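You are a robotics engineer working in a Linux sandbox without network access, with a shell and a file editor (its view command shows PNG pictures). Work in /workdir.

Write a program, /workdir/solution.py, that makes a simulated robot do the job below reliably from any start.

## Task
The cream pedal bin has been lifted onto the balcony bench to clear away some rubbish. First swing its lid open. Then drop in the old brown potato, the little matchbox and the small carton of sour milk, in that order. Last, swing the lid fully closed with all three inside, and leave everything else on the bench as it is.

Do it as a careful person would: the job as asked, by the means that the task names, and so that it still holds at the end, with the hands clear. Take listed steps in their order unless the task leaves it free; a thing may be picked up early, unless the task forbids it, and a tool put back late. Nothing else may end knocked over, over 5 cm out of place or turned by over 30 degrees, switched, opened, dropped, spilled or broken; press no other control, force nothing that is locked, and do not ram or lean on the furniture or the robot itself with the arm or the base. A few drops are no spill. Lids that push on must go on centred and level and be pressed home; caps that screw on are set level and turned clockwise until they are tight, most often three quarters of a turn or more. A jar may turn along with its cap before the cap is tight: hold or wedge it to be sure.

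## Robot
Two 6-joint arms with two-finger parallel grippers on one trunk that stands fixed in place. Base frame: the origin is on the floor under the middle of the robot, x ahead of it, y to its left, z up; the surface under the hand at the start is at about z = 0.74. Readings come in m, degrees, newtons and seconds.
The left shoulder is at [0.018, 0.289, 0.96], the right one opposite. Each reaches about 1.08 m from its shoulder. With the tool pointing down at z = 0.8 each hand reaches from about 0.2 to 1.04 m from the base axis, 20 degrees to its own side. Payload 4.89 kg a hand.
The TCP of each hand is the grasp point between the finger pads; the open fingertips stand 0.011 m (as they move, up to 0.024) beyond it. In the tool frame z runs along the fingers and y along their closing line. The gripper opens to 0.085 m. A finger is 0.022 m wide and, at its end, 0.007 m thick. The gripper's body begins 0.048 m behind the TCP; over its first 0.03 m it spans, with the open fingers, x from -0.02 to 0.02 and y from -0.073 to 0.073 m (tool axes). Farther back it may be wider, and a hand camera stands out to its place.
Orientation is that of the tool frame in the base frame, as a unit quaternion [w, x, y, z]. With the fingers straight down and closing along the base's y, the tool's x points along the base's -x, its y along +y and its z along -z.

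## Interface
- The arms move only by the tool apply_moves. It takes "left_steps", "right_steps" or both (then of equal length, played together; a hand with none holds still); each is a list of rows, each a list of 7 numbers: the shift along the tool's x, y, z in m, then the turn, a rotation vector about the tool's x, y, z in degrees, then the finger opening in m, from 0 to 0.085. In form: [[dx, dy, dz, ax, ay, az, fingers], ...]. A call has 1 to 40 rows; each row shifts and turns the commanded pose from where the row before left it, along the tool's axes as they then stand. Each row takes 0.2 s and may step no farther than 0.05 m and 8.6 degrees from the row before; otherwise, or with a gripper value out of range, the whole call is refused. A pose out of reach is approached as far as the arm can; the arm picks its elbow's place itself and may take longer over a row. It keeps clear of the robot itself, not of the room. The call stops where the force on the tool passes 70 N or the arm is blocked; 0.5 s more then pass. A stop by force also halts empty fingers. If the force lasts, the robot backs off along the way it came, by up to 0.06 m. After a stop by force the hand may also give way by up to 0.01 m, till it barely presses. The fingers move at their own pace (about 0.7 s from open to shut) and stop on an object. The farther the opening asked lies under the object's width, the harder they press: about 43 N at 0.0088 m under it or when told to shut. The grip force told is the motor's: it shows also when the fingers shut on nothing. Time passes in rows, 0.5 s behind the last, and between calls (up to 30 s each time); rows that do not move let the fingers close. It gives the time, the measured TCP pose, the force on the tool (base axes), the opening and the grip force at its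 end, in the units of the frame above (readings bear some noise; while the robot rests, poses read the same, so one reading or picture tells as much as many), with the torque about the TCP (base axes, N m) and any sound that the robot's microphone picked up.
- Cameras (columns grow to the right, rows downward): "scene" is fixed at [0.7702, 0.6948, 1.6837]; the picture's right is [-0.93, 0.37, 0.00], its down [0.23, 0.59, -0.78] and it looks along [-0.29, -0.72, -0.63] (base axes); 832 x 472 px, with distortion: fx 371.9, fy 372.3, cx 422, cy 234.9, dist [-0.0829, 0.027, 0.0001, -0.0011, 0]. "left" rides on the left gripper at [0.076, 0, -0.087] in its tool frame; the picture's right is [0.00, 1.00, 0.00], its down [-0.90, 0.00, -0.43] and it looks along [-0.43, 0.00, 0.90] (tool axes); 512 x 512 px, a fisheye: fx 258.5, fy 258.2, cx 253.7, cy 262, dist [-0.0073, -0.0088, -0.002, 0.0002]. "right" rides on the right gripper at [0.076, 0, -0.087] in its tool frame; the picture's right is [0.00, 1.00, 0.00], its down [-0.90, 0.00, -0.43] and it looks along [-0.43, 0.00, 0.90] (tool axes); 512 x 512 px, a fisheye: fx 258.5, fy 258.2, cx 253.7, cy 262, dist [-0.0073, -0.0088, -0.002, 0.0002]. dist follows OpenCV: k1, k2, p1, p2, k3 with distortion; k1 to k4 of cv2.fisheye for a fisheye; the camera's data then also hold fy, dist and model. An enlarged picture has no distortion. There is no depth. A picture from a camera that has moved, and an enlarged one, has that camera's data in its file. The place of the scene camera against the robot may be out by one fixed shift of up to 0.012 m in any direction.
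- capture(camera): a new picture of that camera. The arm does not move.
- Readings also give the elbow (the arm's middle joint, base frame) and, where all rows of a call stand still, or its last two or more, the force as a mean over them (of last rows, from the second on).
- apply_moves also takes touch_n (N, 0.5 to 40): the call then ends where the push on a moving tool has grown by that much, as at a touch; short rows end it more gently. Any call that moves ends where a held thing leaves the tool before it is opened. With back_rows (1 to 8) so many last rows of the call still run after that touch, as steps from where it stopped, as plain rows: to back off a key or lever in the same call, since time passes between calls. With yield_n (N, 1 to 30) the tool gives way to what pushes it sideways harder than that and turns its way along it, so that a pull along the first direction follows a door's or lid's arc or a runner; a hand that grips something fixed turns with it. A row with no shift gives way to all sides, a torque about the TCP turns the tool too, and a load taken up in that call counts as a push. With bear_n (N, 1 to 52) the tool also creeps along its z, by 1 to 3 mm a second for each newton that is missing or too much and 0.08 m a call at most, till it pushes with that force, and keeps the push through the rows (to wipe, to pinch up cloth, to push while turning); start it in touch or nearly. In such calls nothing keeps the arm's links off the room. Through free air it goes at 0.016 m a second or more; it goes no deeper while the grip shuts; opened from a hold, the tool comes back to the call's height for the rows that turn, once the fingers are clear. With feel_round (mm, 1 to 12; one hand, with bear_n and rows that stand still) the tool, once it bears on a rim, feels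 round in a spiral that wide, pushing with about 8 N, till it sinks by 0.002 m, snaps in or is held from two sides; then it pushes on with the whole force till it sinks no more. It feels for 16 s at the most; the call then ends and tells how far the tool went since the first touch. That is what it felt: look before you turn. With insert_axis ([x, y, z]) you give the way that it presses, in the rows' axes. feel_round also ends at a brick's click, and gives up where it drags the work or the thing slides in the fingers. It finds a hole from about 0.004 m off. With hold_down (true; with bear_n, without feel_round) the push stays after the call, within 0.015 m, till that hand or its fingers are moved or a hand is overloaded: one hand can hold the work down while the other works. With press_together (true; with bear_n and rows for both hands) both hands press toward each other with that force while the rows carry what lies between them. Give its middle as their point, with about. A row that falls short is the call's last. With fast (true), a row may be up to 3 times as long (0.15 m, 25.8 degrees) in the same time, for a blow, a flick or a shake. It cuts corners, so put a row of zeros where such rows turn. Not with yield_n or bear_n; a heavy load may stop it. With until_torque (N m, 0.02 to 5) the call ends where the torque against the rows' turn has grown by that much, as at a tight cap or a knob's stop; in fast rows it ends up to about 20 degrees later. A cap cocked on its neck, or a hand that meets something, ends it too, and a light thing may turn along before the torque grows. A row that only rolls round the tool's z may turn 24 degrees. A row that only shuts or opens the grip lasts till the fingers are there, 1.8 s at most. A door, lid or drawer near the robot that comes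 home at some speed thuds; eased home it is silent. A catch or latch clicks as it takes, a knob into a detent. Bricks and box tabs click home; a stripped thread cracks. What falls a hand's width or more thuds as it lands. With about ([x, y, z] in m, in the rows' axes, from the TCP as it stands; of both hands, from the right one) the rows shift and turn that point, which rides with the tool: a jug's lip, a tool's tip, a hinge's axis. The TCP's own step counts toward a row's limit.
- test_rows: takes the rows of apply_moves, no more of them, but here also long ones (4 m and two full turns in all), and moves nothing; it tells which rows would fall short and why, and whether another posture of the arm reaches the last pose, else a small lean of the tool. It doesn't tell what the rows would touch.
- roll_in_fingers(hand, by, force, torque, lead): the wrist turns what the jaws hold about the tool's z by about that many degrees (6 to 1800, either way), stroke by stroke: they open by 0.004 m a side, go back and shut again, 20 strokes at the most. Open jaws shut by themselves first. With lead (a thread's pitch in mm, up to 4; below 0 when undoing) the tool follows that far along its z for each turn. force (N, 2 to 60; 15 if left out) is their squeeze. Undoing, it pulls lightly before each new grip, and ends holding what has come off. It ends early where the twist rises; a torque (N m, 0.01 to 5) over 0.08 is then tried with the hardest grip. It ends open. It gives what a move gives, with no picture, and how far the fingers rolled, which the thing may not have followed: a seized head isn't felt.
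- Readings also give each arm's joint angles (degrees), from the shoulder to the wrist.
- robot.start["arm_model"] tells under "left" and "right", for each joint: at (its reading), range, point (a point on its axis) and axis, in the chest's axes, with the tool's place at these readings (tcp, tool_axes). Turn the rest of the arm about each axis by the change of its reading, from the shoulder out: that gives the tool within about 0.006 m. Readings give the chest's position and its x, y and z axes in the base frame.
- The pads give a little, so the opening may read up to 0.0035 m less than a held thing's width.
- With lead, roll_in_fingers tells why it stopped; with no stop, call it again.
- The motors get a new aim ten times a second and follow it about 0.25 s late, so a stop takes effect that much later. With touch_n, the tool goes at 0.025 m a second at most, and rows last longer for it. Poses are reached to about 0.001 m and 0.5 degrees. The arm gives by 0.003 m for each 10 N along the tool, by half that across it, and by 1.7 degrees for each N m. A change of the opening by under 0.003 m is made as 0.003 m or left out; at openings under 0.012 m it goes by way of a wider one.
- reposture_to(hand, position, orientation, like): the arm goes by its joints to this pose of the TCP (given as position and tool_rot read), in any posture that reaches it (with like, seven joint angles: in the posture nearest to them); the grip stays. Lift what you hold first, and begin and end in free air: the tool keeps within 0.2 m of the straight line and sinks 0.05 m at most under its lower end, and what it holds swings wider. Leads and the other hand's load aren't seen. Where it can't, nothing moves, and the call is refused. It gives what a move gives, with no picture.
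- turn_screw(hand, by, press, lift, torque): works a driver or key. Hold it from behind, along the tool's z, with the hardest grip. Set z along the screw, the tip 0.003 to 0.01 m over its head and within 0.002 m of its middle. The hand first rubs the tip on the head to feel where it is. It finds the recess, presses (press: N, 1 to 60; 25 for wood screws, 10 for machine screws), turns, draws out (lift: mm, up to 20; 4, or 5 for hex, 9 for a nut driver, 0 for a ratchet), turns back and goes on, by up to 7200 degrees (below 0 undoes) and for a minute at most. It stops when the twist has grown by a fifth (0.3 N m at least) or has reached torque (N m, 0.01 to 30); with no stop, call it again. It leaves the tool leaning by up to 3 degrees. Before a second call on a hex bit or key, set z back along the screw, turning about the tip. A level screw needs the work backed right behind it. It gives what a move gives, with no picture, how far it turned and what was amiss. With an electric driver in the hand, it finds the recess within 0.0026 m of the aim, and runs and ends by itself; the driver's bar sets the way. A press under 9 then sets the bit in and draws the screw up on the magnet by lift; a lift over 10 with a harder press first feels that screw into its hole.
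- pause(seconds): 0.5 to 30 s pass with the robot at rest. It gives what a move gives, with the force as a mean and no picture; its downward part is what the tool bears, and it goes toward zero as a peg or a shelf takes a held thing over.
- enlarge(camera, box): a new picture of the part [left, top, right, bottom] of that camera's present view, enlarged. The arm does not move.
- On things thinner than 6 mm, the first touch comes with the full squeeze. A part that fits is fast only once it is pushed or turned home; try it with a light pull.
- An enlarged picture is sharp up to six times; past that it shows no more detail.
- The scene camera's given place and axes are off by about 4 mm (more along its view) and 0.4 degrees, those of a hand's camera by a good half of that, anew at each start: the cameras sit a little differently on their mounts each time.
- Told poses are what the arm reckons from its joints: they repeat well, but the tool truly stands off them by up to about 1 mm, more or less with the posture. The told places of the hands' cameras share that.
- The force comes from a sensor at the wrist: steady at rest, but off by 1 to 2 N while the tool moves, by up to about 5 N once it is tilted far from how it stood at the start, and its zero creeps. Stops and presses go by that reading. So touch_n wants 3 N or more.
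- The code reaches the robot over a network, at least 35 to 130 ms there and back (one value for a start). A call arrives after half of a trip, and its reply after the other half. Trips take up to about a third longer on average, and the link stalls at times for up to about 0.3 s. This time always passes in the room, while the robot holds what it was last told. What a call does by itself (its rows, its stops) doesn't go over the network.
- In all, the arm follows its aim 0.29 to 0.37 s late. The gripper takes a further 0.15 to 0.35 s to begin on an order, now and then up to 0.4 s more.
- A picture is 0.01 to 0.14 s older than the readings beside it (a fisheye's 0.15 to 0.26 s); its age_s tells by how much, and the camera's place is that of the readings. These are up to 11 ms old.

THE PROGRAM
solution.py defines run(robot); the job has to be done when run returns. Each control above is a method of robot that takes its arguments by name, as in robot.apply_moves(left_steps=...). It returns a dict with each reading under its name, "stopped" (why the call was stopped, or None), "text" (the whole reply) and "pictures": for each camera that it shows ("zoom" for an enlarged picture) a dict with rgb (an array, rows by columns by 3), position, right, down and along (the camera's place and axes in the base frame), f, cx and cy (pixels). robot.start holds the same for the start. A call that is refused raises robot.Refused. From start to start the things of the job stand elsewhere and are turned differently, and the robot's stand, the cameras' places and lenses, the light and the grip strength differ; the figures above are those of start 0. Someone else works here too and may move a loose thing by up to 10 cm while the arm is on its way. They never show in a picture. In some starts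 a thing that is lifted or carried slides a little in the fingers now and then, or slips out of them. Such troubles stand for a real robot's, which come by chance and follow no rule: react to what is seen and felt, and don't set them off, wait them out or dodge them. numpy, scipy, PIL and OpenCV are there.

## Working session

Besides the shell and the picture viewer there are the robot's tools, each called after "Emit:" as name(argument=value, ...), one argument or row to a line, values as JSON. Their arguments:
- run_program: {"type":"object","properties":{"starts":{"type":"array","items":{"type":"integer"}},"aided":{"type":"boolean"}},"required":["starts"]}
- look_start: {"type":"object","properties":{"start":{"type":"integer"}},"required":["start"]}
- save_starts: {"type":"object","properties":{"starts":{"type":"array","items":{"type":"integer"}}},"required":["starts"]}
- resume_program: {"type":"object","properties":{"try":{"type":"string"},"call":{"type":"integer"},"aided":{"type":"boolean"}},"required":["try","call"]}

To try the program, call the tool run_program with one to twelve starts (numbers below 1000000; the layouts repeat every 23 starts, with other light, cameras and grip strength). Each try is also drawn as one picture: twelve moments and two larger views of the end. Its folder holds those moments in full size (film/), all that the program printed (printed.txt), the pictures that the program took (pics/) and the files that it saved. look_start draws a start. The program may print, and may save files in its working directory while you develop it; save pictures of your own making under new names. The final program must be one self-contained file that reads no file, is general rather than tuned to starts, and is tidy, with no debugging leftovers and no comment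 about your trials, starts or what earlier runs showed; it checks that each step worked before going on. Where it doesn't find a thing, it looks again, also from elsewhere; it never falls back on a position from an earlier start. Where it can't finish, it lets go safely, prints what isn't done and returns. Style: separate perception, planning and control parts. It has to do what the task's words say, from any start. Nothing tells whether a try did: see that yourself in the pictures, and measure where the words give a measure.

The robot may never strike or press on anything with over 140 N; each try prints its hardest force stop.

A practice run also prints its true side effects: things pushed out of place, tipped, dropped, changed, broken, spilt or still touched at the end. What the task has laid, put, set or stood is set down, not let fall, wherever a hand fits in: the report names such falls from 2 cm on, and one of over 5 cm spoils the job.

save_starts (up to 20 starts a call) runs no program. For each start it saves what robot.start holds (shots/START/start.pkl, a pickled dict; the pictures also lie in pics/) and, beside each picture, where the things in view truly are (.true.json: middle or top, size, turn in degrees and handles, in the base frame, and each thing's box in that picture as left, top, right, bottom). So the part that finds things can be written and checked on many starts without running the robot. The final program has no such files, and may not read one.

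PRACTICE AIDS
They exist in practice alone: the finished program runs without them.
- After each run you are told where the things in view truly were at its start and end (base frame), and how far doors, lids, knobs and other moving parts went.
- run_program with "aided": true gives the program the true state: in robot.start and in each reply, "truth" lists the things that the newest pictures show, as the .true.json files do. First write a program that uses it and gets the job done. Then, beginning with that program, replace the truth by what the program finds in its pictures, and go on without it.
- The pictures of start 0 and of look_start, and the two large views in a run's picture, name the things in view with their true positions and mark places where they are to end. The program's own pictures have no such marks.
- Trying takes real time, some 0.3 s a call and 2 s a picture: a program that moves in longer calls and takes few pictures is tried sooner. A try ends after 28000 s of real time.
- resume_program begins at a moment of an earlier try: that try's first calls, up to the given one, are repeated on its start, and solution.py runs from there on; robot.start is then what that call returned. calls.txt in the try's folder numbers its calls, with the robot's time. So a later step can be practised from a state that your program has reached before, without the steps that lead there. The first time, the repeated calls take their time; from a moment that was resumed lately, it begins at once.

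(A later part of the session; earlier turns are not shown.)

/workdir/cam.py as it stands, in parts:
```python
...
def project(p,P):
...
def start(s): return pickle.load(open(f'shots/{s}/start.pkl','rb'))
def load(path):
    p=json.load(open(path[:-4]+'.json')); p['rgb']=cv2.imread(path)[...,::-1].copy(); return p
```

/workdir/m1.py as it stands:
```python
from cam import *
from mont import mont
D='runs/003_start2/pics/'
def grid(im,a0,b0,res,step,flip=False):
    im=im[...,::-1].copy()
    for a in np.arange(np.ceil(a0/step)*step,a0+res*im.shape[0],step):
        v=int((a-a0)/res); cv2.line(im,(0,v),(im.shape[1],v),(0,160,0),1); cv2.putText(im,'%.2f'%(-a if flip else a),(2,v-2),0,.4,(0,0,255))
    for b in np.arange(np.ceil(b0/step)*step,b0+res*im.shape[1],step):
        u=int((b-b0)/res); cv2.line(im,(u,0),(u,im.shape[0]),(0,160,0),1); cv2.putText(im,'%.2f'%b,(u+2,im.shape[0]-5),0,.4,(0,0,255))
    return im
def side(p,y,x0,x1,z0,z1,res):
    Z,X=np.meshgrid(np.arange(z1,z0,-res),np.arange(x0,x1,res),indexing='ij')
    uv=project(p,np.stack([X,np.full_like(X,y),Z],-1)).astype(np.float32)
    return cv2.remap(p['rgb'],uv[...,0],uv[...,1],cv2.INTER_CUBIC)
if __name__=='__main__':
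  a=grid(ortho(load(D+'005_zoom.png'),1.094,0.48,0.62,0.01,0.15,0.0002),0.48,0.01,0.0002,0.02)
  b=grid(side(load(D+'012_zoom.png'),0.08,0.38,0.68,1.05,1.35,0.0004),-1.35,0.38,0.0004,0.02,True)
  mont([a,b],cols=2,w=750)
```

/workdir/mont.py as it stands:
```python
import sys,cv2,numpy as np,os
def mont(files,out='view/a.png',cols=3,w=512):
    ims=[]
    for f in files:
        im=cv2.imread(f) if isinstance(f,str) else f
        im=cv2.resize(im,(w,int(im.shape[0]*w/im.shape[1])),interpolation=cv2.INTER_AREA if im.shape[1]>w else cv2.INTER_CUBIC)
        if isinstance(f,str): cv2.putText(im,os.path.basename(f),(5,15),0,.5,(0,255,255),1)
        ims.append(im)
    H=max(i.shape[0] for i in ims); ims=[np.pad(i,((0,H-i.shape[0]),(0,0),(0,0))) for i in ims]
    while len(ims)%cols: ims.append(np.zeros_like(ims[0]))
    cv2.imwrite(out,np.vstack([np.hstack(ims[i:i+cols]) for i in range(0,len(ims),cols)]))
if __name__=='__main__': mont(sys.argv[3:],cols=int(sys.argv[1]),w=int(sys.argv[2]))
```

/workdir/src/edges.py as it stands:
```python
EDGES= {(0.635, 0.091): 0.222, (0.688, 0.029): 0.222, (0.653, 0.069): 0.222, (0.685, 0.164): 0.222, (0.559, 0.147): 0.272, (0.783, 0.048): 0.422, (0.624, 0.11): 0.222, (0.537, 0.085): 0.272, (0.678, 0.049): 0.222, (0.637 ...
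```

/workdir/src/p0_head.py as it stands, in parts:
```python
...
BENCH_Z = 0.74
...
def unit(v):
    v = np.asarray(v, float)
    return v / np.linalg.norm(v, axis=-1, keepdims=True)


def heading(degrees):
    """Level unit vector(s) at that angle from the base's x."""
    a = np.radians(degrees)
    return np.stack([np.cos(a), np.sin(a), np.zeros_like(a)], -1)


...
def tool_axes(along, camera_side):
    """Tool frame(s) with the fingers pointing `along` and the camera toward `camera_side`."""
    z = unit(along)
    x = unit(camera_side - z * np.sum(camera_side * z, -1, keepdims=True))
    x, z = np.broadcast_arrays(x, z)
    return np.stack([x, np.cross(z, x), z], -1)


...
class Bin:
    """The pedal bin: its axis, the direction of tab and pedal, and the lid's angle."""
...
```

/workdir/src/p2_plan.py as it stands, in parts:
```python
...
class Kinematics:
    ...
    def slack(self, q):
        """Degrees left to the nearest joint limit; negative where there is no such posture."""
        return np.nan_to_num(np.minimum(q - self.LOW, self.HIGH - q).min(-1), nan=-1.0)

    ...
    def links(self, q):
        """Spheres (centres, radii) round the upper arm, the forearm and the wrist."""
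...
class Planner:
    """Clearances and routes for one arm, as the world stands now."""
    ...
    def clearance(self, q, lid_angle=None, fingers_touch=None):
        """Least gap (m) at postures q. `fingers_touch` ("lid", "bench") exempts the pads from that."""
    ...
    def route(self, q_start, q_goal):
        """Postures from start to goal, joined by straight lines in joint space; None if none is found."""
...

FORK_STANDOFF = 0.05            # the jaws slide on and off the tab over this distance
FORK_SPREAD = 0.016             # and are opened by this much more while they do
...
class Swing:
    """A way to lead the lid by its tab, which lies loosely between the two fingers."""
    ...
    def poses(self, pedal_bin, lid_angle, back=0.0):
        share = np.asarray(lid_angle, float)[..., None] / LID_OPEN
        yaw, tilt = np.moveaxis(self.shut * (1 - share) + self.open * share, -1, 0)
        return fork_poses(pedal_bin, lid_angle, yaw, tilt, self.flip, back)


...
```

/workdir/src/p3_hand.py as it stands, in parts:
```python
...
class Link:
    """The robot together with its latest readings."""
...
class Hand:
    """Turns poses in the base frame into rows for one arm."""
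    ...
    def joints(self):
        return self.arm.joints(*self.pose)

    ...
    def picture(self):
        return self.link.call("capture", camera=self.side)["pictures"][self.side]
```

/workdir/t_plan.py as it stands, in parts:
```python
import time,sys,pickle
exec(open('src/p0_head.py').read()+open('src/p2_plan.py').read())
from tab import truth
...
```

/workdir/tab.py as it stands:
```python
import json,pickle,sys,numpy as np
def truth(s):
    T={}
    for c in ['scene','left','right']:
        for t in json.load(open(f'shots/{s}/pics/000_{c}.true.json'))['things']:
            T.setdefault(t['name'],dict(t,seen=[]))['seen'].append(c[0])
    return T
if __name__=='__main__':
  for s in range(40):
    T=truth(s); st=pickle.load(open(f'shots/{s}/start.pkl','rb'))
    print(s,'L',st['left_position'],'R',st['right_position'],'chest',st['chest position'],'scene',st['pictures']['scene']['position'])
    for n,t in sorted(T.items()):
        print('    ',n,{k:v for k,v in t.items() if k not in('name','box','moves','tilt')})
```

Emit:
run_program(
  starts=[13,14,0],
  aided=true,
)

```text
start 13: the program ran to its end; ended at 106 s after 45 calls; force stops 0; side effects: none; picture: runs/005_start13/film.png
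truly, at the start (base frame, m): pedal bin lid middle [0.648, 0.122, 1.103], turned to -0.0 degrees (shut 0.0, open 94.0); potato middle [0.345, 0.023, 0.766], turned -67.0 degrees; pedal bin middle [0.647, 0.122, 0.912], turned 78.0 degrees; matches box middle [0.414, 0.296, 0.748], turned -38.0 degrees; milk box middle [0.421, -0.283, 0.795], turned 141.0 degrees
truly, at the end (base frame, m): pedal bin lid middle [0.648, 0.122, 1.103], turned to -0.0 degrees (shut 0.0, open 94.0); potato middle [0.345, 0.023, 0.766], turned -67.0 degrees; pedal bin middle [0.647, 0.122, 0.912], turned 78.0 degrees; matches box middle [0.414, 0.296, 0.748], turned -38.0 degrees; milk box middle [0.421, -0.283, 0.795], turned 141.0 degrees; stone bean mill runner stone middle [0.55, -0.8, 0.941], turned to 0.0 degrees (shut 0.0, open 360.0); iron heat dial middle [0.43, 0.545, 0.819], turned to 0.0 degrees (shut 0.0, open 270.0)
truly, parts that move: pedal bin lid turns from 0 (shut) to 94 (open) degrees: -0 at the start, -0 to 90.9 on the way, -0 at the end; peg ring sixth ring peg turns from 0 (shut) to 24 (open) degrees: -0 at the start, -0 to -0 on the way, -0 at the end; peg ring seventh ring peg turns from 0 (shut) to 24 (open) degrees: -0 at the start, -0 to -0 on the way, -0 at the end; iron heat dial turns from 0 (shut) to 270 (open) degrees: 0 at the start, 0 to 0 on the way, 0 at the end; stone bean mill runner stone turns from 0 (shut) to 360 (open) degrees: 0 at the start, 0 to 0 on the way, 0 at the end; pedal turns from 0 (shut) to 6 (open) degrees: -0 at the start, -0 to -0 on the way, -0 at the end; peg ring fifth ring peg turns from 0 (shut) to 24 (open) degrees: -0 at the start, -0 to -0 on the way, -0 at the end; peg ring fourth ring peg turns from 0 (shut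) to 24 (open) degrees: -0 at the start, -0 to -0 on the way, -0 at the end
bad goal left [0.723, 0.122, 1.25] -1.0
0.04340221011714693 right Swing(shut=array([-90.,  40.]), open=array([-90.,  40.]), flip=-1)
in None [-0.1, -0.2, 1.6] [(-0.0, [0.648, 0.122, 1.103], None), (None, [0.647, 0.122, 0.912], 78.0)]
[0.6, 0.9, 2.9]
out None [0.5, 1.8, 3.3] [(90.2, [0.511, 0.152, 1.215], None), (None, [0.647, 0.122, 0.912], 78.0)]
in None [0.7, 1.5, 1.5] [(90.9, [0.509, 0.152, 1.215], None), (None, [0.647, 0.122, 0.912], 78.0)]
heard: thud
[0.1, 0.4, 2.5]
out None [0.5, 0.8, 1.2] [(-0.0, [0.648, 0.122, 1.103], None), (None, [0.647, 0.122, 0.912], 78.0)]

start 14: the program ran to its end; ended at 107 s after 44 calls; force stops 0; side effects: none; picture: runs/005_start14/film.png
truly, at the start (base frame, m): pedal bin lid middle [0.673, 0.016, 1.103], turned to -0.0 degrees (shut 0.0, open 94.0); potato middle [0.448, -0.252, 0.766], turned -95.0 degrees; pedal bin middle [0.674, 0.016, 0.912], turned -89.0 degrees; matches box middle [0.455, 0.214, 0.748], turned 105.0 degrees; milk box middle [0.363, -0.123, 0.795], turned -162.0 degrees
truly, at the end (base frame, m): pedal bin lid middle [0.673, 0.016, 1.103], turned to -0.0 degrees (shut 0.0, open 94.0); potato middle [0.448, -0.252, 0.766], turned -95.0 degrees; pedal bin middle [0.674, 0.016, 0.912], turned -89.0 degrees; matches box middle [0.455, 0.214, 0.748], turned 105.0 degrees; milk box middle [0.363, -0.123, 0.795], turned -162.0 degrees
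truly, parts that move: pedal bin lid turns from 0 (shut) to 94 (open) degrees: -0 at the start, -0 to 94 on the way, -0 at the end; peg ring fifth ring peg turns from 0 (shut) to 24 (open) degrees: -0 at the start, -0 to -0 on the way, -0 at the end; peg ring sixth ring peg turns from 0 (shut) to 24 (open) degrees: -0 at the start, -0 to -0 on the way, -0 at the end; peg ring seventh ring peg turns from 0 (shut) to 24 (open) degrees: -0 at the start, -0 to -0 on the way, -0 at the end; iron heat dial turns from 0 (shut) to 270 (open) degrees: 0 at the start, 0 to 0 on the way, 0 at the end; pedal turns from 0 (shut) to 6 (open) degrees: -0 at the start, -0 to -0 on the way, -0 at the end; second balcony window slides from 0 (shut) to 588 (open) mm: 0 at the start, 0 to 0 on the way, 0 at the end
bad goal left [0.75, 0.016, 1.25] -1.0
bad goal left [0.674, 0.016, 1.25] -1.0
0.06126581300845325 left Swing(shut=array([-50.,   0.]), open=array([-50., -20.]), flip=-1)
in None [1.0, -0.8, 1.8] [(-0.0, [0.673, 0.016, 1.103], None), (None, [0.674, 0.016, 0.912], -89.0)]
[0.4, -1.7, 0.6]
out None [0.7, -1.7, 0.6] [(94.0, [0.822, 0.019, 1.214], None), (None, [0.674, 0.016, 0.912], -89.0)]
in None [0.4, -0.9, 0.8] [(94.0, [0.822, 0.019, 1.214], None), (None, [0.674, 0.016, 0.912], -89.0)]
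heard: thud
[1.1, -1.3, 2.3]
out None [1.8, -1.4, 2.2] [(-0.0, [0.673, 0.016, 1.103], None), (None, [0.674, 0.016, 0.912], -89.0)]

start 0: the program ran to its end; ended at 84 s after 36 calls; force stops 2, the hardest at 182 N; side effects: none; picture: runs/005_start0/film.png
truly, at the start (base frame, m): pedal bin lid middle [0.635, 0.092, 1.103], turned to -0.0 degrees (shut 0.0, open 94.0); potato middle [0.381, -0.046, 0.766], turned -112.0 degrees; pedal bin middle [0.635, 0.091, 0.912], turned 155.0 degrees; matches box middle [0.539, 0.3, 0.748], turned 17.0 degrees; milk box middle [0.408, -0.277, 0.795], turned 80.0 degrees
truly, at the end (base frame, m): pedal bin lid middle [0.635, 0.092, 1.103], turned to -0.0 degrees (shut 0.0, open 94.0); potato middle [0.381, -0.046, 0.766], turned -112.0 degrees; pedal bin middle [0.635, 0.091, 0.912], turned 155.0 degrees; matches box middle [0.539, 0.3, 0.748], turned 17.0 degrees; milk box middle [0.408, -0.277, 0.795], turned 80.0 degrees; stone bean mill runner stone middle [0.55, -0.8, 0.941], turned to 0.0 degrees (shut 0.0, open 360.0); iron heat dial middle [0.43, 0.545, 0.819], turned to 0.0 degrees (shut 0.0, open 270.0)
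truly, parts that move: pedal bin lid turns from 0 (shut) to 94 (open) degrees: -0 at the start, -0 to -0 on the way, -0 at the end; peg ring sixth ring peg turns from 0 (shut) to 24 (open) degrees: -0 at the start, -0 to -0 on the way, -0 at the end; peg ring seventh ring peg turns from 0 (shut) to 24 (open) degrees: -0 at the start, -0 to -0 on the way, -0 at the end; iron heat dial turns from 0 (shut) to 270 (open) degrees: 0 at the start, 0 to 0 on the way, 0 at the end; stone bean mill runner stone turns from 0 (shut) to 360 (open) degrees: 0 at the start, 0 to 0 on the way, 0 at the end; pedal turns from 0 (shut) to 6 (open) degrees: -0 at the start, -0 to -0 on the way, -0 at the end
bad goal left [0.711, 0.091, 1.25] -1.0
0.06425569790669486 left Swing(shut=array([10.,  0.]), open=array([50.,  0.]), flip=1)
STOP left [0.70925964 0.28227166 1.091     ] stopped in row 18 (left hand): the force on the tool passed its limit at 93 N (the readings are from after the stop); the commanded pose is now the measured one 2 []
STOP left [0.36, 0.62, 1.25] the hand fell short of its aim 2 []
in None [0.6, 0.7, -0.1] [(-0.0, [0.635, 0.092, 1.103], None), (None, [0.635, 0.091, 0.912], 155.0)]
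[6.6, 7.6, 38.1]
out the hand fell short of its aim [2.6, 2.9, 2.9] [(-0.0, [0.635, 0.092, 1.103], None), (None, [0.635, 0.091, 0.912], 155.0)]
STOP left [0.36, 0.62, 1.25] the hand fell short of its aim 2 []
```

```bash
cd /workdir; ls runs/005_start0/film runs/005_start0/pics | tr '\n' ' '; cat runs/005_start0/calls.txt | tr '\n' ';'; python3 mont.py 2 760 $(ls runs/005_start0/film/* | sed -n '8,11p')
```

```text
runs/005_start0/film: 00_0s.png 01_6s.png 02_13s.png 03_25s.png 04_32s.png 05_38s.png 06_46s.png 07_52s.png 08_56s.png 09_75s.png 10_80s.png 11_84s.png  runs/005_start0/pics: 000_left.json 000_left.png 000_right.json 000_right.png 000_scene.json 000_scene.png 004_right.json 004_right.png 006_right.json 006_right.png 009_right.json 009_right.png 011_right.json 011_right.png 015_left.json 015_left.png 018_left.json 018_left.png 020_left.json 020_left.png 023_left.json 023_left.png 032_scene.json 032_scene.png 036_left.json 036_left.png 039_left.json 039_left.png 044_left.json 044_left.png 1 3.5 s apply_moves;2 5.8 s apply_moves;3 6.0 s capture;4 10.2 s apply_moves;5 10.4 s capture;6 13.0 s apply_moves;7 13.1 s capture;8 16.9 s apply_moves;9 17.0 s capture;10 18.7 s apply_moves;11 20.8 s apply_moves;12 21.0 s capture;13 25.0 s apply_moves;14 25.1 s capture;15 29.1 s apply_moves;16 29.2 s capture;17 32.4 s apply_moves;18 32.5 s capture;19 38.5 s apply_moves;20 41.2 s apply_moves;21 45.9 s apply_moves;22 51.8 s apply_moves;23 55.7 s apply_moves;24 55.9 s capture;25 57.8 s apply_moves;26 63.3 s apply_moves;27 63.5 s capture;28 65.6 s apply_moves;29 67.1 s apply_moves;30 67.2 s capture;31 75.1 s apply_moves;32 76.7 s apply_moves;33 78.2 s apply_moves;34 78.3 s capture;35 80.2 s apply_moves;36 84.3 s apply_moves;
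```

View /workdir/view/a.png

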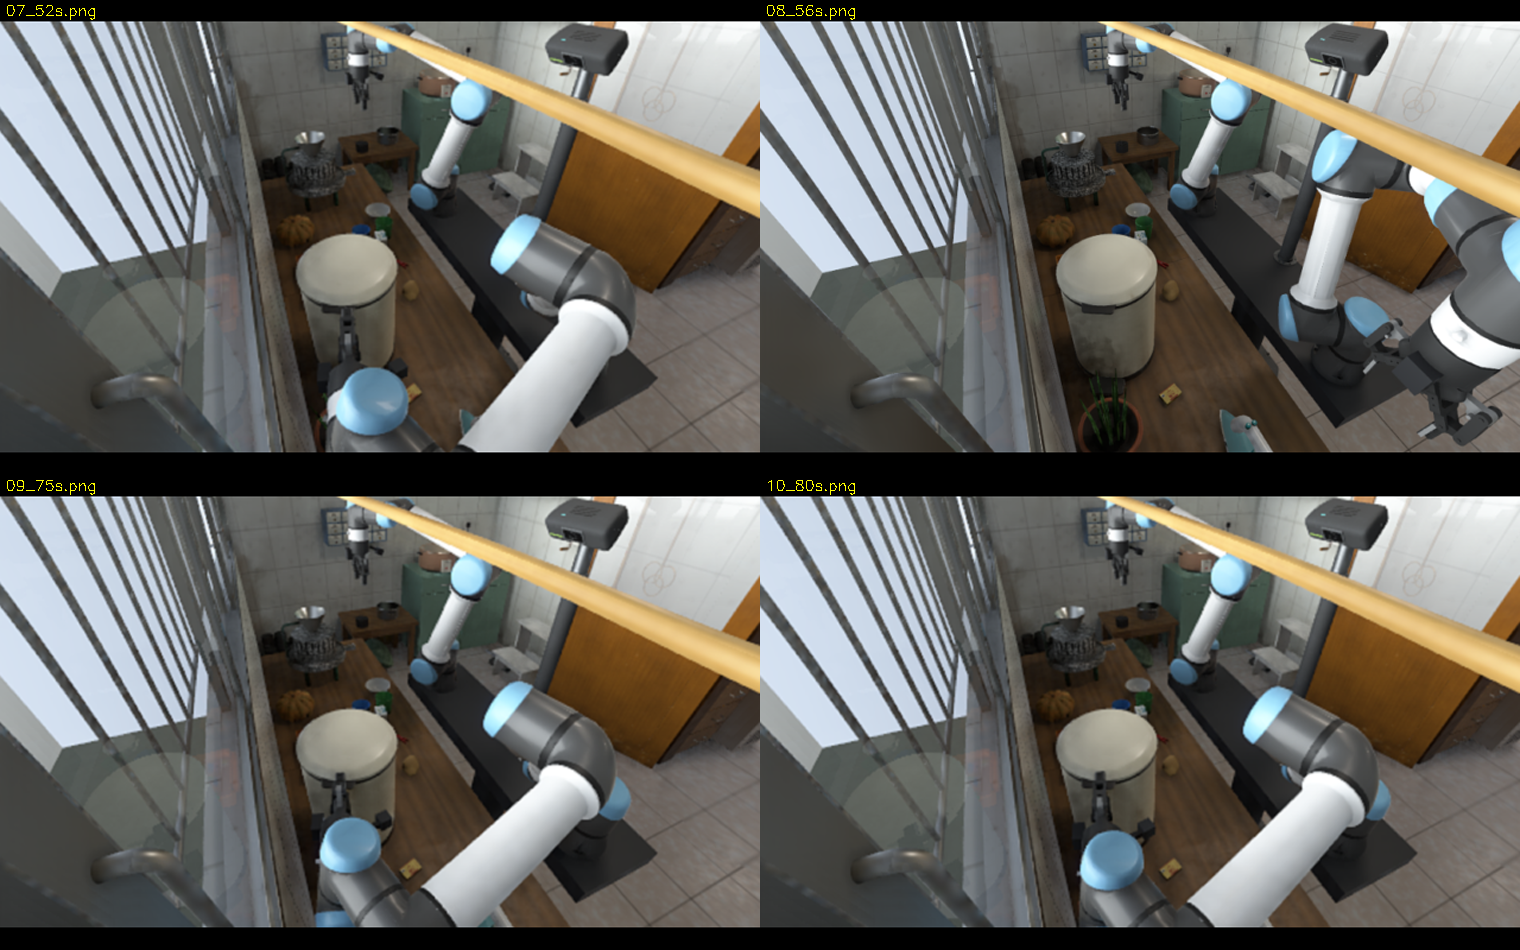

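```bash
cd /workdir; python3 - <<'E'
exec(open('t_plan.py').read().split("def trial")[0])
from cam import *
from mont import mont
B=Bin(0.635,0.091,65); w=Swing(np.array([10.,0]),np.array([50.,0]),1)
q=K['left'].joints(*w.poses(B,0,0.05)); print(q.round()); u,f,wr=K['left'].links(q); print(wr[0].round(2))
D='runs/005_start0/pics/'
ims=[]
for n in ['004_right','006_right','011_right','015_left','018_left','023_left']:
    p=load(D+n+'.png'); im=p['rgb'][...,::-1].copy()
    if 'left' in n:
      for c in wr[0][:3]:
        for dz in (0.046,): cv2.circle(im,tuple(project(p,c-dz*Z).astype(int).tolist()),3,(0,0,255),-1)
    ims.append(im[:400])
mont(ims,cols=3,w=512)
E
```

```text
[17.6  0.7 35.1 35.7 90.  17.7] [17.7, 0.7, 0.0, 35.1, 35.8, 90.0, 17.7] [0.3375 0.1911 1.4612]
[23.   7.9 27.  34.8 90.  23. ] [23.0, 7.8, 0.0, 27.0, 34.8, 90.0, 23.0] [ 0.359  -0.1475  1.4608]
[-26.7  11.5 108.4  30.5  26.7   0.6] [-26.8, 11.4, 0.0, 108.4, 30.6, 26.7, 0.7]
[-18.  48.  49.   8.  33. -90.]
[[0.72 0.66 1.19]
 [0.74 0.61 1.19]
 [0.76 0.56 1.19]
 [0.77 0.52 1.21]
 [0.77 0.52 1.17]
 [0.77 0.52 1.13]
 [0.78 0.54 1.09]
 [0.77 0.5  1.09]
 [0.76 0.46 1.09]
 [0.75 0.43 1.09]]
```

View /workdir/view/a.png

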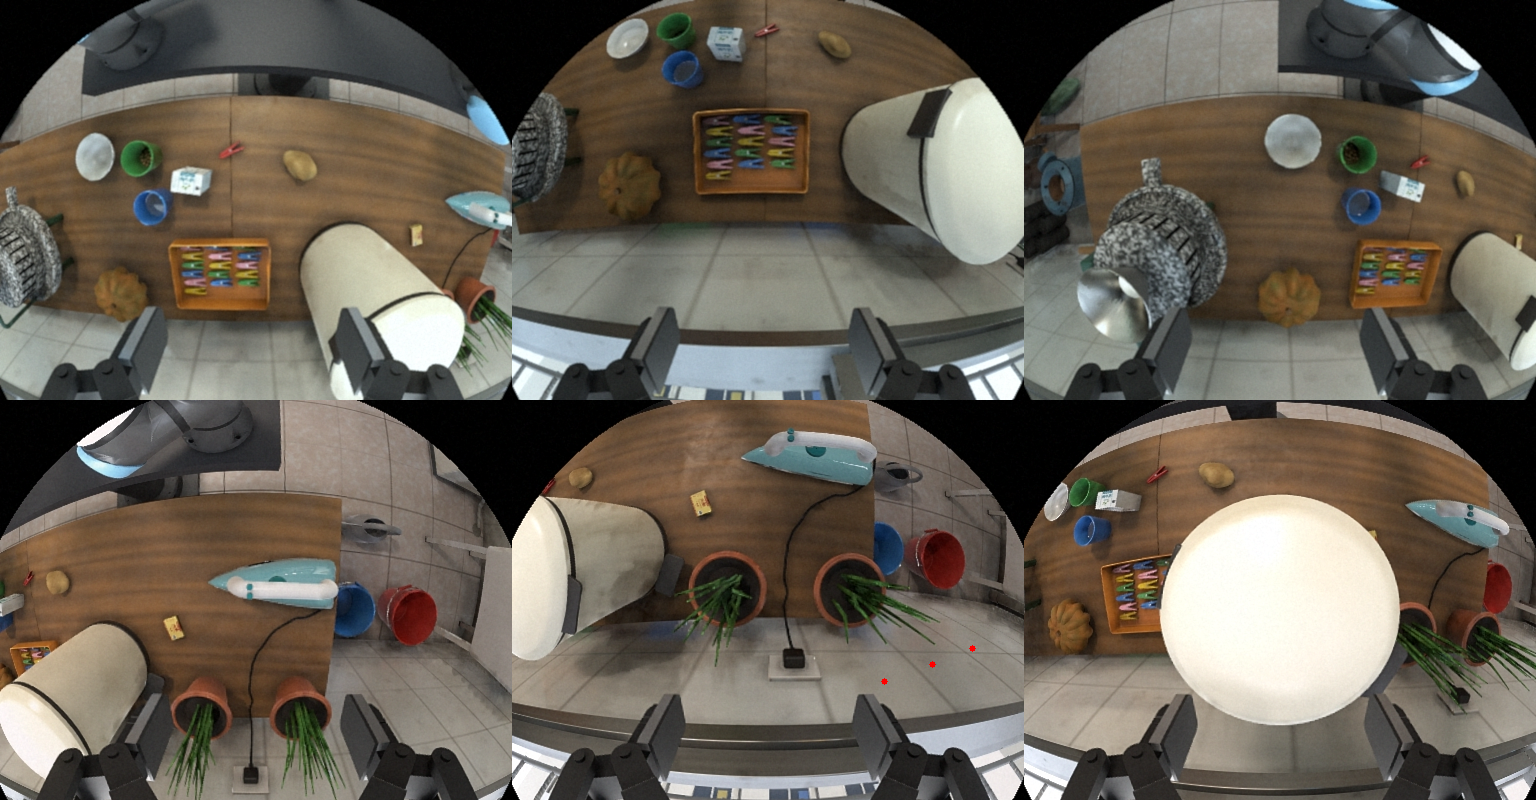

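```bash
cd /workdir; python3 - <<'E'
from cam import *
from mont import mont
from m1 import grid
def front(p,x,y0,y1,z0,z1,res):
    Zz,Yy=np.meshgrid(np.arange(z1,z0,-res),np.arange(y0,y1,res),indexing='ij')
    uv=project(p,np.stack([np.full_like(Yy,x),Yy,Zz],-1)).astype(np.float32)
    return cv2.remap(p['rgb'],uv[...,0],uv[...,1],cv2.INTER_CUBIC)
a=grid(front(start(4)['pictures']['scene'],0.772,0.2,0.8,0.7,1.2,0.001),-1.2,0.2,0.001,0.05,True)
b=grid(front(load('runs/004_start2/pics/006_right.png'),0.722,0.2,0.8,0.7,1.2,0.001),-1.2,0.2,0.001,0.05,True)
mont([a,b],cols=2,w=600)
E
```

```text
(no output)
```

View /workdir/view/a.png

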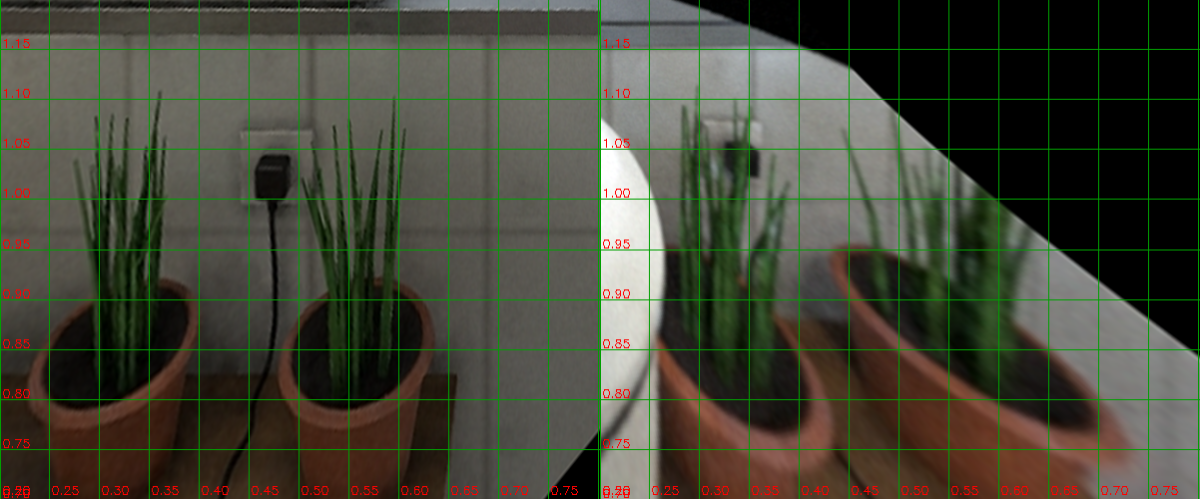

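```bash
cd /workdir; python3 - <<'E'
s=open('src/p2_plan.py').read()
i=s.index('FORK_STANDOFF = ')
s=s[:i]+'''CAMERA_ON_TOOL = np.array([0.076, 0.0, -0.087])


def plan_views(planner, eye, target, count=900):
    """Postures, best first, that put the hand's camera near `eye` with `target` in clear view."""
    rng = np.random.default_rng(1)
    spread = rng.choice([0.0, 0.02, 0.05, 0.10], (count, 1))
    shift = rng.normal(0, 1, (count, 3)) * spread
    sight = unit(target - eye - shift)
    along = unit(sight + rng.normal(0, 1, (count, 3)) * (0.05 + 1.5 * spread))
    yaw = rng.normal(0, 1, count) * rng.choice([10, 60], count)
    rot = tool_axes(along, heading(180 + yaw))
    q = planner.arm.joints(eye + shift - rot @ CAMERA_ON_TOOL, rot)
    cost = np.linalg.norm(shift, axis=1) + 0.2 * np.linalg.norm(along - sight, axis=1) + 0.0005 * np.abs(yaw)
    usable = (planner.clearance(q) > 0.03) & (planner.arm.slack(q) > 4) & (np.sum(along * sight, 1) > 0.93)
    return [(cost[i], q[i]) for i in np.argsort(cost) if usable[i]]


'''+s[i:]
open('src/p2_plan.py','w').write(s)
E
cat > src/dev2.py <<'E'
def run(robot):
    link=Link(robot); H={s:Hand(link,s) for s in ('left','right')}; O={'left':'right','right':'left'}
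    T={t['name']:t for t in robot.start['truth']}
    b=T['pedal bin']; B=Bin(*b['centre'][:2],b['yaw']-90)
    edge=EDGES[(B.x,B.y)]
    def planner(s,ceil=1.14): return Planner(H[s].arm,edge,B,lambda p:p[...,2]-ceil,H[O[s]].spheres,H[s].opening)
    def goq(s,q):
        r=planner(s).route(H[s].joints,q)
        if r is None: print('no route',s); return False
        st=H[s].along(r)
        if st: print('STOP',s,st,len(r),[l for l in link.readings['text'].split('\n') if 'reach' in l])
        return not st
    def look(s,eye,target):
        v=plan_views(planner(s),np.array(eye),np.array(target))
        if not v: print('no view',eye); return
        if goq(s,v[0][1]): H[s].picture()
    def park(s): return goq(s,H[s].arm.joints(np.array([0.36,H[s].outward*0.62,1.25]),tool_axes(-Z,-X)))
    park('left')
    lid={s:plan_views(planner(s),B.foot+0.6*Z,B.foot+0.35*Z) for s in H}
    ls=min(H,key=lambda s:lid[s][0][0] if lid[s] else 9)
    for s,spots in (('right',[(0.02,-0.1),(0.44,-0.22),(0.36,-0.52),(0.02,-0.5)]),('left',[(0.02,0.55),(0.44,0.44),(0.02,0.18)])):
        if s=='right' and ls==s: look(s,B.foot+0.6*Z,B.foot+0.35*Z)
        for x,y in spots: look(s,[edge+x,y,1.33],[edge+0.5*(x+0.3),0.85*y,BENCH_Z])
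        if s=='left' and ls==s: look(s,B.foot+0.6*Z,B.foot+0.35*Z)
        if s=='right': park(s)
E
cat src/p0_head.py src/p2_plan.py src/p3_hand.py src/edges.py src/dev2.py > solution.py
```

```text
(no output)
```

Emit:
run_program(
  starts=[0,1,5,7,12,13,15,17,18,20,22,31],
  aided=true,
)

```text
start 0: the program ran to its end; ended at 0 s after 0 calls; force stops 0; side effects: none; picture: runs/006_start0/film.png
truly, at the start (base frame, m): pedal bin lid middle [0.635, 0.092, 1.103], turned to -0.0 degrees (shut 0.0, open 94.0); potato middle [0.381, -0.046, 0.766], turned -112.0 degrees; pedal bin middle [0.635, 0.091, 0.912], turned 155.0 degrees; matches box middle [0.539, 0.3, 0.748], turned 17.0 degrees; milk box middle [0.408, -0.277, 0.795], turned 80.0 degrees
truly, at the end (base frame, m): pedal bin lid middle [0.635, 0.092, 1.103], turned to -0.0 degrees (shut 0.0, open 94.0); potato middle [0.381, -0.046, 0.766], turned -112.0 degrees; pedal bin middle [0.635, 0.091, 0.912], turned 155.0 degrees; matches box middle [0.539, 0.3, 0.748], turned 17.0 degrees; milk box middle [0.408, -0.277, 0.795], turned 80.0 degrees
truly, parts that move: pedal bin lid turns from 0 (shut) to 94 (open) degrees: -0 at the start, -0 to -0 on the way, -0 at the end
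no route left
no view [0.242, -0.1, 1.33]
no view [0.662, -0.22, 1.33]
no view [0.582, -0.52, 1.33]
no view [0.242, -0.5, 1.33]
no route right
no view [0.242, 0.55, 1.33]
no view [0.662, 0.44, 1.33]
no view [0.242, 0.18, 1.33]
no view [0.635 0.091 1.34 ]

start 1: the program ran to its end; ended at 0 s after 0 calls; force stops 0; side effects: none; picture: runs/006_start1/film.png
truly, at the start (base frame, m): pedal bin lid middle [0.687, 0.028, 1.103], turned to -0.0 degrees (shut 0.0, open 94.0); potato middle [0.457, -0.338, 0.766], turned 1.0 degrees; pedal bin middle [0.688, 0.029, 0.912], turned -28.0 degrees; matches box middle [0.406, 0.149, 0.748], turned -157.0 degrees; milk box middle [0.547, -0.476, 0.795], turned -167.0 degrees
truly, at the end (base frame, m): pedal bin lid middle [0.687, 0.028, 1.103], turned to -0.0 degrees (shut 0.0, open 94.0); potato middle [0.457, -0.338, 0.766], turned 1.0 degrees; pedal bin middle [0.688, 0.029, 0.912], turned -28.0 degrees; matches box middle [0.406, 0.149, 0.748], turned -157.0 degrees; milk box middle [0.547, -0.476, 0.795], turned -167.0 degrees
truly, parts that move: pedal bin lid turns from 0 (shut) to 94 (open) degrees: -0 at the start, -0 to -0 on the way, -0 at the end
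no route left
no view [0.242, -0.1, 1.33]
no view [0.662, -0.22, 1.33]
no view [0.582, -0.52, 1.33]
no view [0.242, -0.5, 1.33]
no route right
no view [0.242, 0.55, 1.33]
no view [0.662, 0.44, 1.33]
no view [0.242, 0.18, 1.33]
no view [0.688 0.029 1.34 ]

start 5: the program ran to its end; ended at 0 s after 0 calls; force stops 0; side effects: none; picture: runs/006_start5/film.png
truly, at the start (base frame, m): pedal bin lid middle [0.783, 0.049, 1.103], turned to -0.0 degrees (shut 0.0, open 94.0); potato middle [0.45, -0.141, 0.766], turned 76.0 degrees; pedal bin middle [0.783, 0.048, 0.912], turned -170.0 degrees; matches box middle [0.597, 0.269, 0.748], turned 111.0 degrees; milk box middle [0.523, -0.303, 0.795], turned -57.0 degrees
truly, at the end (base frame, m): pedal bin lid middle [0.783, 0.049, 1.103], turned to -0.0 degrees (shut 0.0, open 94.0); potato middle [0.45, -0.141, 0.766], turned 76.0 degrees; pedal bin middle [0.783, 0.048, 0.912], turned -170.0 degrees; matches box middle [0.597, 0.269, 0.748], turned 111.0 degrees; milk box middle [0.523, -0.303, 0.795], turned -57.0 degrees
truly, parts that move: pedal bin lid turns from 0 (shut) to 94 (open) degrees: -0 at the start, -0 to -0 on the way, -0 at the end
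no route left
no view [0.442, -0.1, 1.33]
no view [0.862, -0.22, 1.33]
no view [0.782, -0.52, 1.33]
no view [0.442, -0.5, 1.33]
no route right
no view [0.442, 0.55, 1.33]
no view [0.862, 0.44, 1.33]
no view [0.442, 0.18, 1.33]
no view [0.783 0.048 1.34 ]

start 7: the program ran to its end; ended at 5 s after 1 calls; force stops 0; side effects: none; picture: runs/006_start7/film.png
truly, at the start (base frame, m): pedal bin lid middle [0.538, 0.085, 1.103], turned to -0.0 degrees (shut 0.0, open 94.0); potato middle [0.558, -0.13, 0.766], turned -94.0 degrees; pedal bin middle [0.537, 0.085, 0.912], turned 101.0 degrees; matches box middle [0.409, 0.341, 0.748], turned 85.0 degrees; milk box middle [0.494, -0.289, 0.795], turned -23.0 degrees
truly, at the end (base frame, m): pedal bin lid middle [0.538, 0.085, 1.103], turned to -0.0 degrees (shut 0.0, open 94.0); potato middle [0.558, -0.13, 0.766], turned -94.0 degrees; pedal bin middle [0.537, 0.085, 0.912], turned 101.0 degrees; matches box middle [0.409, 0.341, 0.748], turned 85.0 degrees; milk box middle [0.494, -0.289, 0.795], turned -23.0 degrees; stone bean mill runner stone middle [0.6, -0.8, 0.941], turned to 0.0 degrees (shut 0.0, open 360.0)
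truly, parts that move: pedal bin lid turns from 0 (shut) to 94 (open) degrees: -0 at the start, -0 to -0 on the way, -0 at the end; stone bean mill runner stone turns from 0 (shut) to 360 (open) degrees: 0 at the start, 0 to 0 on the way, 0 at the end
no route left
no view [0.29200000000000004, -0.1, 1.33]
no view [0.712, -0.22, 1.33]
no view [0.632, -0.52, 1.33]
no view [0.29200000000000004, -0.5, 1.33]
no view [0.29200000000000004, 0.55, 1.33]
no view [0.712, 0.44, 1.33]
no view [0.29200000000000004, 0.18, 1.33]
no view [0.537 0.085 1.34 ]

start 12: the program ran to its end; ended at 0 s after 0 calls; force stops 0; side effects: none; picture: runs/006_start12/film.png
truly, at the start (base frame, m): pedal bin lid middle [0.612, 0.108, 1.103], turned to -0.0 degrees (shut 0.0, open 94.0); potato middle [0.349, 0.012, 0.766], turned 72.0 degrees; pedal bin middle [0.612, 0.107, 0.912], turned -164.0 degrees; matches box middle [0.59, 0.314, 0.748], turned -22.0 degrees; milk box middle [0.428, -0.235, 0.795], turned -67.0 degrees
truly, at the end (base frame, m): pedal bin lid middle [0.612, 0.108, 1.103], turned to -0.0 degrees (shut 0.0, open 94.0); potato middle [0.349, 0.012, 0.766], turned 72.0 degrees; pedal bin middle [0.612, 0.107, 0.912], turned -164.0 degrees; matches box middle [0.59, 0.314, 0.748], turned -22.0 degrees; milk box middle [0.428, -0.235, 0.795], turned -67.0 degrees
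truly, parts that move: pedal bin lid turns from 0 (shut) to 94 (open) degrees: -0 at the start, -0 to -0 on the way, -0 at the end
no route left
no view [0.29200000000000004, -0.1, 1.33]
no view [0.712, -0.22, 1.33]
no view [0.632, -0.52, 1.33]
no view [0.29200000000000004, -0.5, 1.33]
no route right
no view [0.29200000000000004, 0.55, 1.33]
no view [0.712, 0.44, 1.33]
no view [0.29200000000000004, 0.18, 1.33]
no view [0.612 0.107 1.34 ]

start 13: the program ran to its end; ended at 0 s after 0 calls; force stops 0; side effects: none; picture: runs/006_start13/film.png
truly, at the start (base frame, m): pedal bin lid middle [0.648, 0.122, 1.103], turned to -0.0 degrees (shut 0.0, open 94.0); potato middle [0.345, 0.023, 0.766], turned -67.0 degrees; pedal bin middle [0.647, 0.122, 0.912], turned 78.0 degrees; matches box middle [0.414, 0.296, 0.748], turned -38.0 degrees; milk box middle [0.421, -0.283, 0.795], turned 141.0 degrees
truly, at the end (base frame, m): pedal bin lid middle [0.648, 0.122, 1.103], turned to -0.0 degrees (shut 0.0, open 94.0); potato middle [0.345, 0.023, 0.766], turned -67.0 degrees; pedal bin middle [0.647, 0.122, 0.912], turned 78.0 degrees; matches box middle [0.414, 0.296, 0.748], turned -38.0 degrees; milk box middle [0.421, -0.283, 0.795], turned 141.0 degrees
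truly, parts that move: pedal bin lid turns from 0 (shut) to 94 (open) degrees: -0 at the start, -0 to -0 on the way, -0 at the end
no route left
no view [0.242, -0.1, 1.33]
no view [0.662, -0.22, 1.33]
no view [0.582, -0.52, 1.33]
no view [0.242, -0.5, 1.33]
no route right
no view [0.242, 0.55, 1.33]
no view [0.662, 0.44, 1.33]
no view [0.242, 0.18, 1.33]
no view [0.647 0.122 1.34 ]

start 15: the program ran to its end; ended at 0 s after 0 calls; force stops 0; side effects: none; picture: runs/006_start15/film.png
truly, at the start (base frame, m): pedal bin lid middle [0.465, 0.09, 1.103], turned to -0.0 degrees (shut 0.0, open 94.0); potato middle [0.699, 0.023, 0.766], turned 98.0 degrees; pedal bin middle [0.465, 0.091, 0.912], turned 15.0 degrees; matches box middle [0.72, 0.226, 0.748], turned 178.0 degrees; milk box middle [0.377, -0.191, 0.795], turned 14.0 degrees
truly, at the end (base frame, m): pedal bin lid middle [0.465, 0.09, 1.103], turned to -0.0 degrees (shut 0.0, open 94.0); potato middle [0.699, 0.023, 0.766], turned 98.0 degrees; pedal bin middle [0.465, 0.091, 0.912], turned 15.0 degrees; matches box middle [0.72, 0.226, 0.748], turned 178.0 degrees; milk box middle [0.377, -0.191, 0.795], turned 14.0 degrees
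truly, parts that move: pedal bin lid turns from 0 (shut) to 94 (open) degrees: -0 at the start, -0 to -0 on the way, -0 at the end
no route left
no view [0.342, -0.1, 1.33]
no view [0.762, -0.22, 1.33]
no view [0.6819999999999999, -0.52, 1.33]
no view [0.342, -0.5, 1.33]
no route right
no view [0.342, 0.55, 1.33]
no view [0.762, 0.44, 1.33]
no view [0.342, 0.18, 1.33]
no view [0.465 0.091 1.34 ]

start 17: the program ran to its end; ended at 0 s after 0 calls; force stops 0; side effects: none; picture: runs/006_start17/film.png
truly, at the start (base frame, m): pedal bin lid middle [0.671, 0.052, 1.103], turned to -0.0 degrees (shut 0.0, open 94.0); potato middle [0.34, -0.101, 0.766], turned -31.0 degrees; pedal bin middle [0.672, 0.052, 0.912], turned -98.0 degrees; matches box middle [0.601, 0.253, 0.748], turned -178.0 degrees; milk box middle [0.522, -0.255, 0.795], turned 60.0 degrees
truly, at the end (base frame, m): pedal bin lid middle [0.671, 0.052, 1.103], turned to -0.0 degrees (shut 0.0, open 94.0); potato middle [0.34, -0.101, 0.766], turned -31.0 degrees; pedal bin middle [0.672, 0.052, 0.912], turned -98.0 degrees; matches box middle [0.601, 0.253, 0.748], turned -178.0 degrees; milk box middle [0.522, -0.255, 0.795], turned 60.0 degrees
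truly, parts that move: pedal bin lid turns from 0 (shut) to 94 (open) degrees: -0 at the start, -0 to -0 on the way, -0 at the end
no route left
no view [0.29200000000000004, -0.1, 1.33]
no view [0.712, -0.22, 1.33]
no view [0.632, -0.52, 1.33]
no view [0.29200000000000004, -0.5, 1.33]
no route right
no view [0.29200000000000004, 0.55, 1.33]
no view [0.712, 0.44, 1.33]
no view [0.29200000000000004, 0.18, 1.33]
no view [0.672 0.052 1.34 ]

start 18: the program ran to its end; ended at 0 s after 0 calls; force stops 0; side effects: none; picture: runs/006_start18/film.png
truly, at the start (base frame, m): pedal bin lid middle [0.752, 0.124, 1.103], turned to -0.0 degrees (shut 0.0, open 94.0); potato middle [0.475, 0.037, 0.766], turned 122.0 degrees; pedal bin middle [0.753, 0.124, 0.912], turned -77.0 degrees; matches box middle [0.525, 0.304, 0.748], turned -171.0 degrees; milk box middle [0.409, -0.272, 0.795], turned 13.0 degrees
truly, at the end (base frame, m): pedal bin lid middle [0.752, 0.124, 1.103], turned to -0.0 degrees (shut 0.0, open 94.0); potato middle [0.475, 0.037, 0.766], turned 122.0 degrees; pedal bin middle [0.753, 0.124, 0.912], turned -77.0 degrees; matches box middle [0.525, 0.304, 0.748], turned -171.0 degrees; milk box middle [0.409, -0.272, 0.795], turned 13.0 degrees
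truly, parts that move: pedal bin lid turns from 0 (shut) to 94 (open) degrees: -0 at the start, -0 to -0 on the way, -0 at the end
no route left
no view [0.342, -0.1, 1.33]
no view [0.762, -0.22, 1.33]
no view [0.6819999999999999, -0.52, 1.33]
no view [0.342, -0.5, 1.33]
no route right
no view [0.342, 0.55, 1.33]
no view [0.762, 0.44, 1.33]
no view [0.342, 0.18, 1.33]
no view [0.753 0.124 1.34 ]

start 20: the program ran to its end; ended at 0 s after 0 calls; force stops 0; side effects: none; picture: runs/006_start20/film.png
truly, at the start (base frame, m): pedal bin lid middle [0.665, 0.084, 1.103], turned to -0.0 degrees (shut 0.0, open 94.0); potato middle [0.264, -0.263, 0.766], turned 104.0 degrees; pedal bin middle [0.665, 0.085, 0.912], turned -9.0 degrees; matches box middle [0.432, 0.062, 0.748], turned -21.0 degrees; milk box middle [0.359, -0.153, 0.795], turned 142.0 degrees
truly, at the end (base frame, m): pedal bin lid middle [0.665, 0.084, 1.103], turned to -0.0 degrees (shut 0.0, open 94.0); potato middle [0.264, -0.263, 0.766], turned 104.0 degrees; pedal bin middle [0.665, 0.085, 0.912], turned -9.0 degrees; matches box middle [0.432, 0.062, 0.748], turned -21.0 degrees; milk box middle [0.359, -0.153, 0.795], turned 142.0 degrees
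truly, parts that move: pedal bin lid turns from 0 (shut) to 94 (open) degrees: -0 at the start, -0 to -0 on the way, -0 at the end
no route left
no view [0.242, -0.1, 1.33]
no view [0.662, -0.22, 1.33]
no view [0.582, -0.52, 1.33]
no view [0.242, -0.5, 1.33]
no route right
no view [0.242, 0.55, 1.33]
no view [0.662, 0.44, 1.33]
no view [0.242, 0.18, 1.33]
no view [0.665 0.085 1.34 ]

start 22: the program ran to its end; ended at 0 s after 0 calls; force stops 0; side effects: none; picture: runs/006_start22/film.png
truly, at the start (base frame, m): pedal bin lid middle [0.708, 0.126, 1.103], turned to -0.0 degrees (shut 0.0, open 94.0); potato middle [0.362, 0.052, 0.766], turned -17.0 degrees; pedal bin middle [0.708, 0.127, 0.912], turned -3.0 degrees; matches box middle [0.599, 0.404, 0.748], turned 20.0 degrees; milk box middle [0.473, -0.216, 0.795], turned -131.0 degrees
truly, at the end (base frame, m): pedal bin lid middle [0.708, 0.126, 1.103], turned to -0.0 degrees (shut 0.0, open 94.0); potato middle [0.362, 0.052, 0.766], turned -17.0 degrees; pedal bin middle [0.708, 0.127, 0.912], turned -3.0 degrees; matches box middle [0.599, 0.404, 0.748], turned 20.0 degrees; milk box middle [0.473, -0.216, 0.795], turned -131.0 degrees
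truly, parts that move: pedal bin lid turns from 0 (shut) to 94 (open) degrees: -0 at the start, -0 to -0 on the way, -0 at the end
no route left
no view [0.242, -0.1, 1.33]
no view [0.662, -0.22, 1.33]
no view [0.582, -0.52, 1.33]
no view [0.242, -0.5, 1.33]
no route right
no view [0.242, 0.55, 1.33]
no view [0.662, 0.44, 1.33]
no view [0.242, 0.18, 1.33]
no view [0.708 0.127 1.34 ]

start 31: the program ran to its end; ended at 5 s after 1 calls; force stops 0; side effects: none; picture: runs/006_start31/film.png
truly, at the start (base frame, m): pedal bin lid middle [0.678, 0.05, 1.103], turned to -0.0 degrees (shut 0.0, open 94.0); potato middle [0.34, -0.146, 0.766], turned -98.0 degrees; pedal bin middle [0.678, 0.049, 0.912], turned 171.0 degrees; matches box middle [0.454, 0.27, 0.748], turned 91.0 degrees; milk box middle [0.551, -0.128, 0.795], turned 0.0 degrees
truly, at the end (base frame, m): pedal bin lid middle [0.678, 0.05, 1.103], turned to -0.0 degrees (shut 0.0, open 94.0); potato middle [0.34, -0.146, 0.766], turned -98.0 degrees; pedal bin middle [0.678, 0.049, 0.912], turned 171.0 degrees; matches box middle [0.454, 0.27, 0.748], turned 91.0 degrees; milk box middle [0.551, -0.128, 0.795], turned 0.0 degrees; stone bean mill runner stone middle [0.55, -0.85, 0.941], turned to 0.0 degrees (shut 0.0, open 360.0)
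truly, parts that move: pedal bin lid turns from 0 (shut) to 94 (open) degrees: -0 at the start, -0 to -0 on the way, -0 at the end; stone bean mill runner stone turns from 0 (shut) to 360 (open) degrees: 0 at the start, 0 to 0 on the way, 0 at the end
no route left
no view [0.242, -0.1, 1.33]
no view [0.662, -0.22, 1.33]
no view [0.582, -0.52, 1.33]
no view [0.242, -0.5, 1.33]
no view [0.242, 0.55, 1.33]
no view [0.662, 0.44, 1.33]
no view [0.242, 0.18, 1.33]
no view [0.678 0.049 1.34 ]
```

```bash
cd /workdir; cat > mock.py <<'E'
import numpy as np, copy, sys
from scipy.spatial.transform import Rotation as Rot
from cam import start
from tab import truth
class Mock:
    class Refused(Exception): pass
    def __init__(s,n):
        s.start=start(n); s.start['truth']=list(truth(n).values()); s.r={k:v for k,v in s.start.items() if k!='pictures'}; s.t=0; s.n=0
    def apply_moves(s,left_steps=None,right_steps=None,**kw):
        r=dict(s.r)
        for side,rows in (('left',left_steps),('right',right_steps)):
            if rows is None: continue
            assert 1<=len(rows)<=40
            p=np.array(r[side+'_position']); q=r[side+'_tool_rot']; R=Rot.from_quat([*q[1:],q[0]])
            for w in rows:
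                assert np.linalg.norm(w[:3])<=.05 and np.linalg.norm(w[3:6])<=8.6 and 0<=w[6]<=.085
                p=p+R.apply(w[:3]); R=R*Rot.from_rotvec(w[3:6],degrees=True); s.t+=.2
            q=R.as_quat(); r[side+'_position']=list(p); r[side+'_tool_rot']=[q[3],*q[:3]]; r[side+'_width']=w[6]
        s.r=r; s.n+=1; return r
    def capture(s,camera): return dict(s.r,pictures={camera:s.start['pictures'][camera]})
if __name__=='__main__':
    import time; g={}; exec(open('solution.py').read(),g)
    for n in map(int,sys.argv[1:]):
        m=Mock(n); t=time.time(); g['run'](m); print(n,'calls',m.n,'sim %.0f'%m.t,'cpu %.1f'%(time.time()-t))
E
sed -i 's/lambda p:p\[...,2\]-ceil/lambda p:solid_distance(p[...,2]-ceil,edge+0.1-p[...,0])/' src/dev2.py; cat src/p0_head.py src/p2_plan.py src/p3_hand.py src/edges.py src/dev2.py > solution.py; python3 mock.py 0 1 5 7 12 13 15 17 18 20 22 31
```

```text
0 calls 10 sim 35 cpu 1.9
1 calls 10 sim 34 cpu 1.4
5 calls 10 sim 26 cpu 1.0
7 calls 10 sim 33 cpu 2.0
12 calls 10 sim 35 cpu 1.7
13 calls 10 sim 35 cpu 1.8
15 calls 10 sim 29 cpu 1.0
17 calls 10 sim 36 cpu 1.4
18 calls 10 sim 36 cpu 1.0
20 calls 10 sim 35 cpu 1.7
22 calls 10 sim 35 cpu 1.8
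31 calls 11 sim 36 cpu 2.1
```

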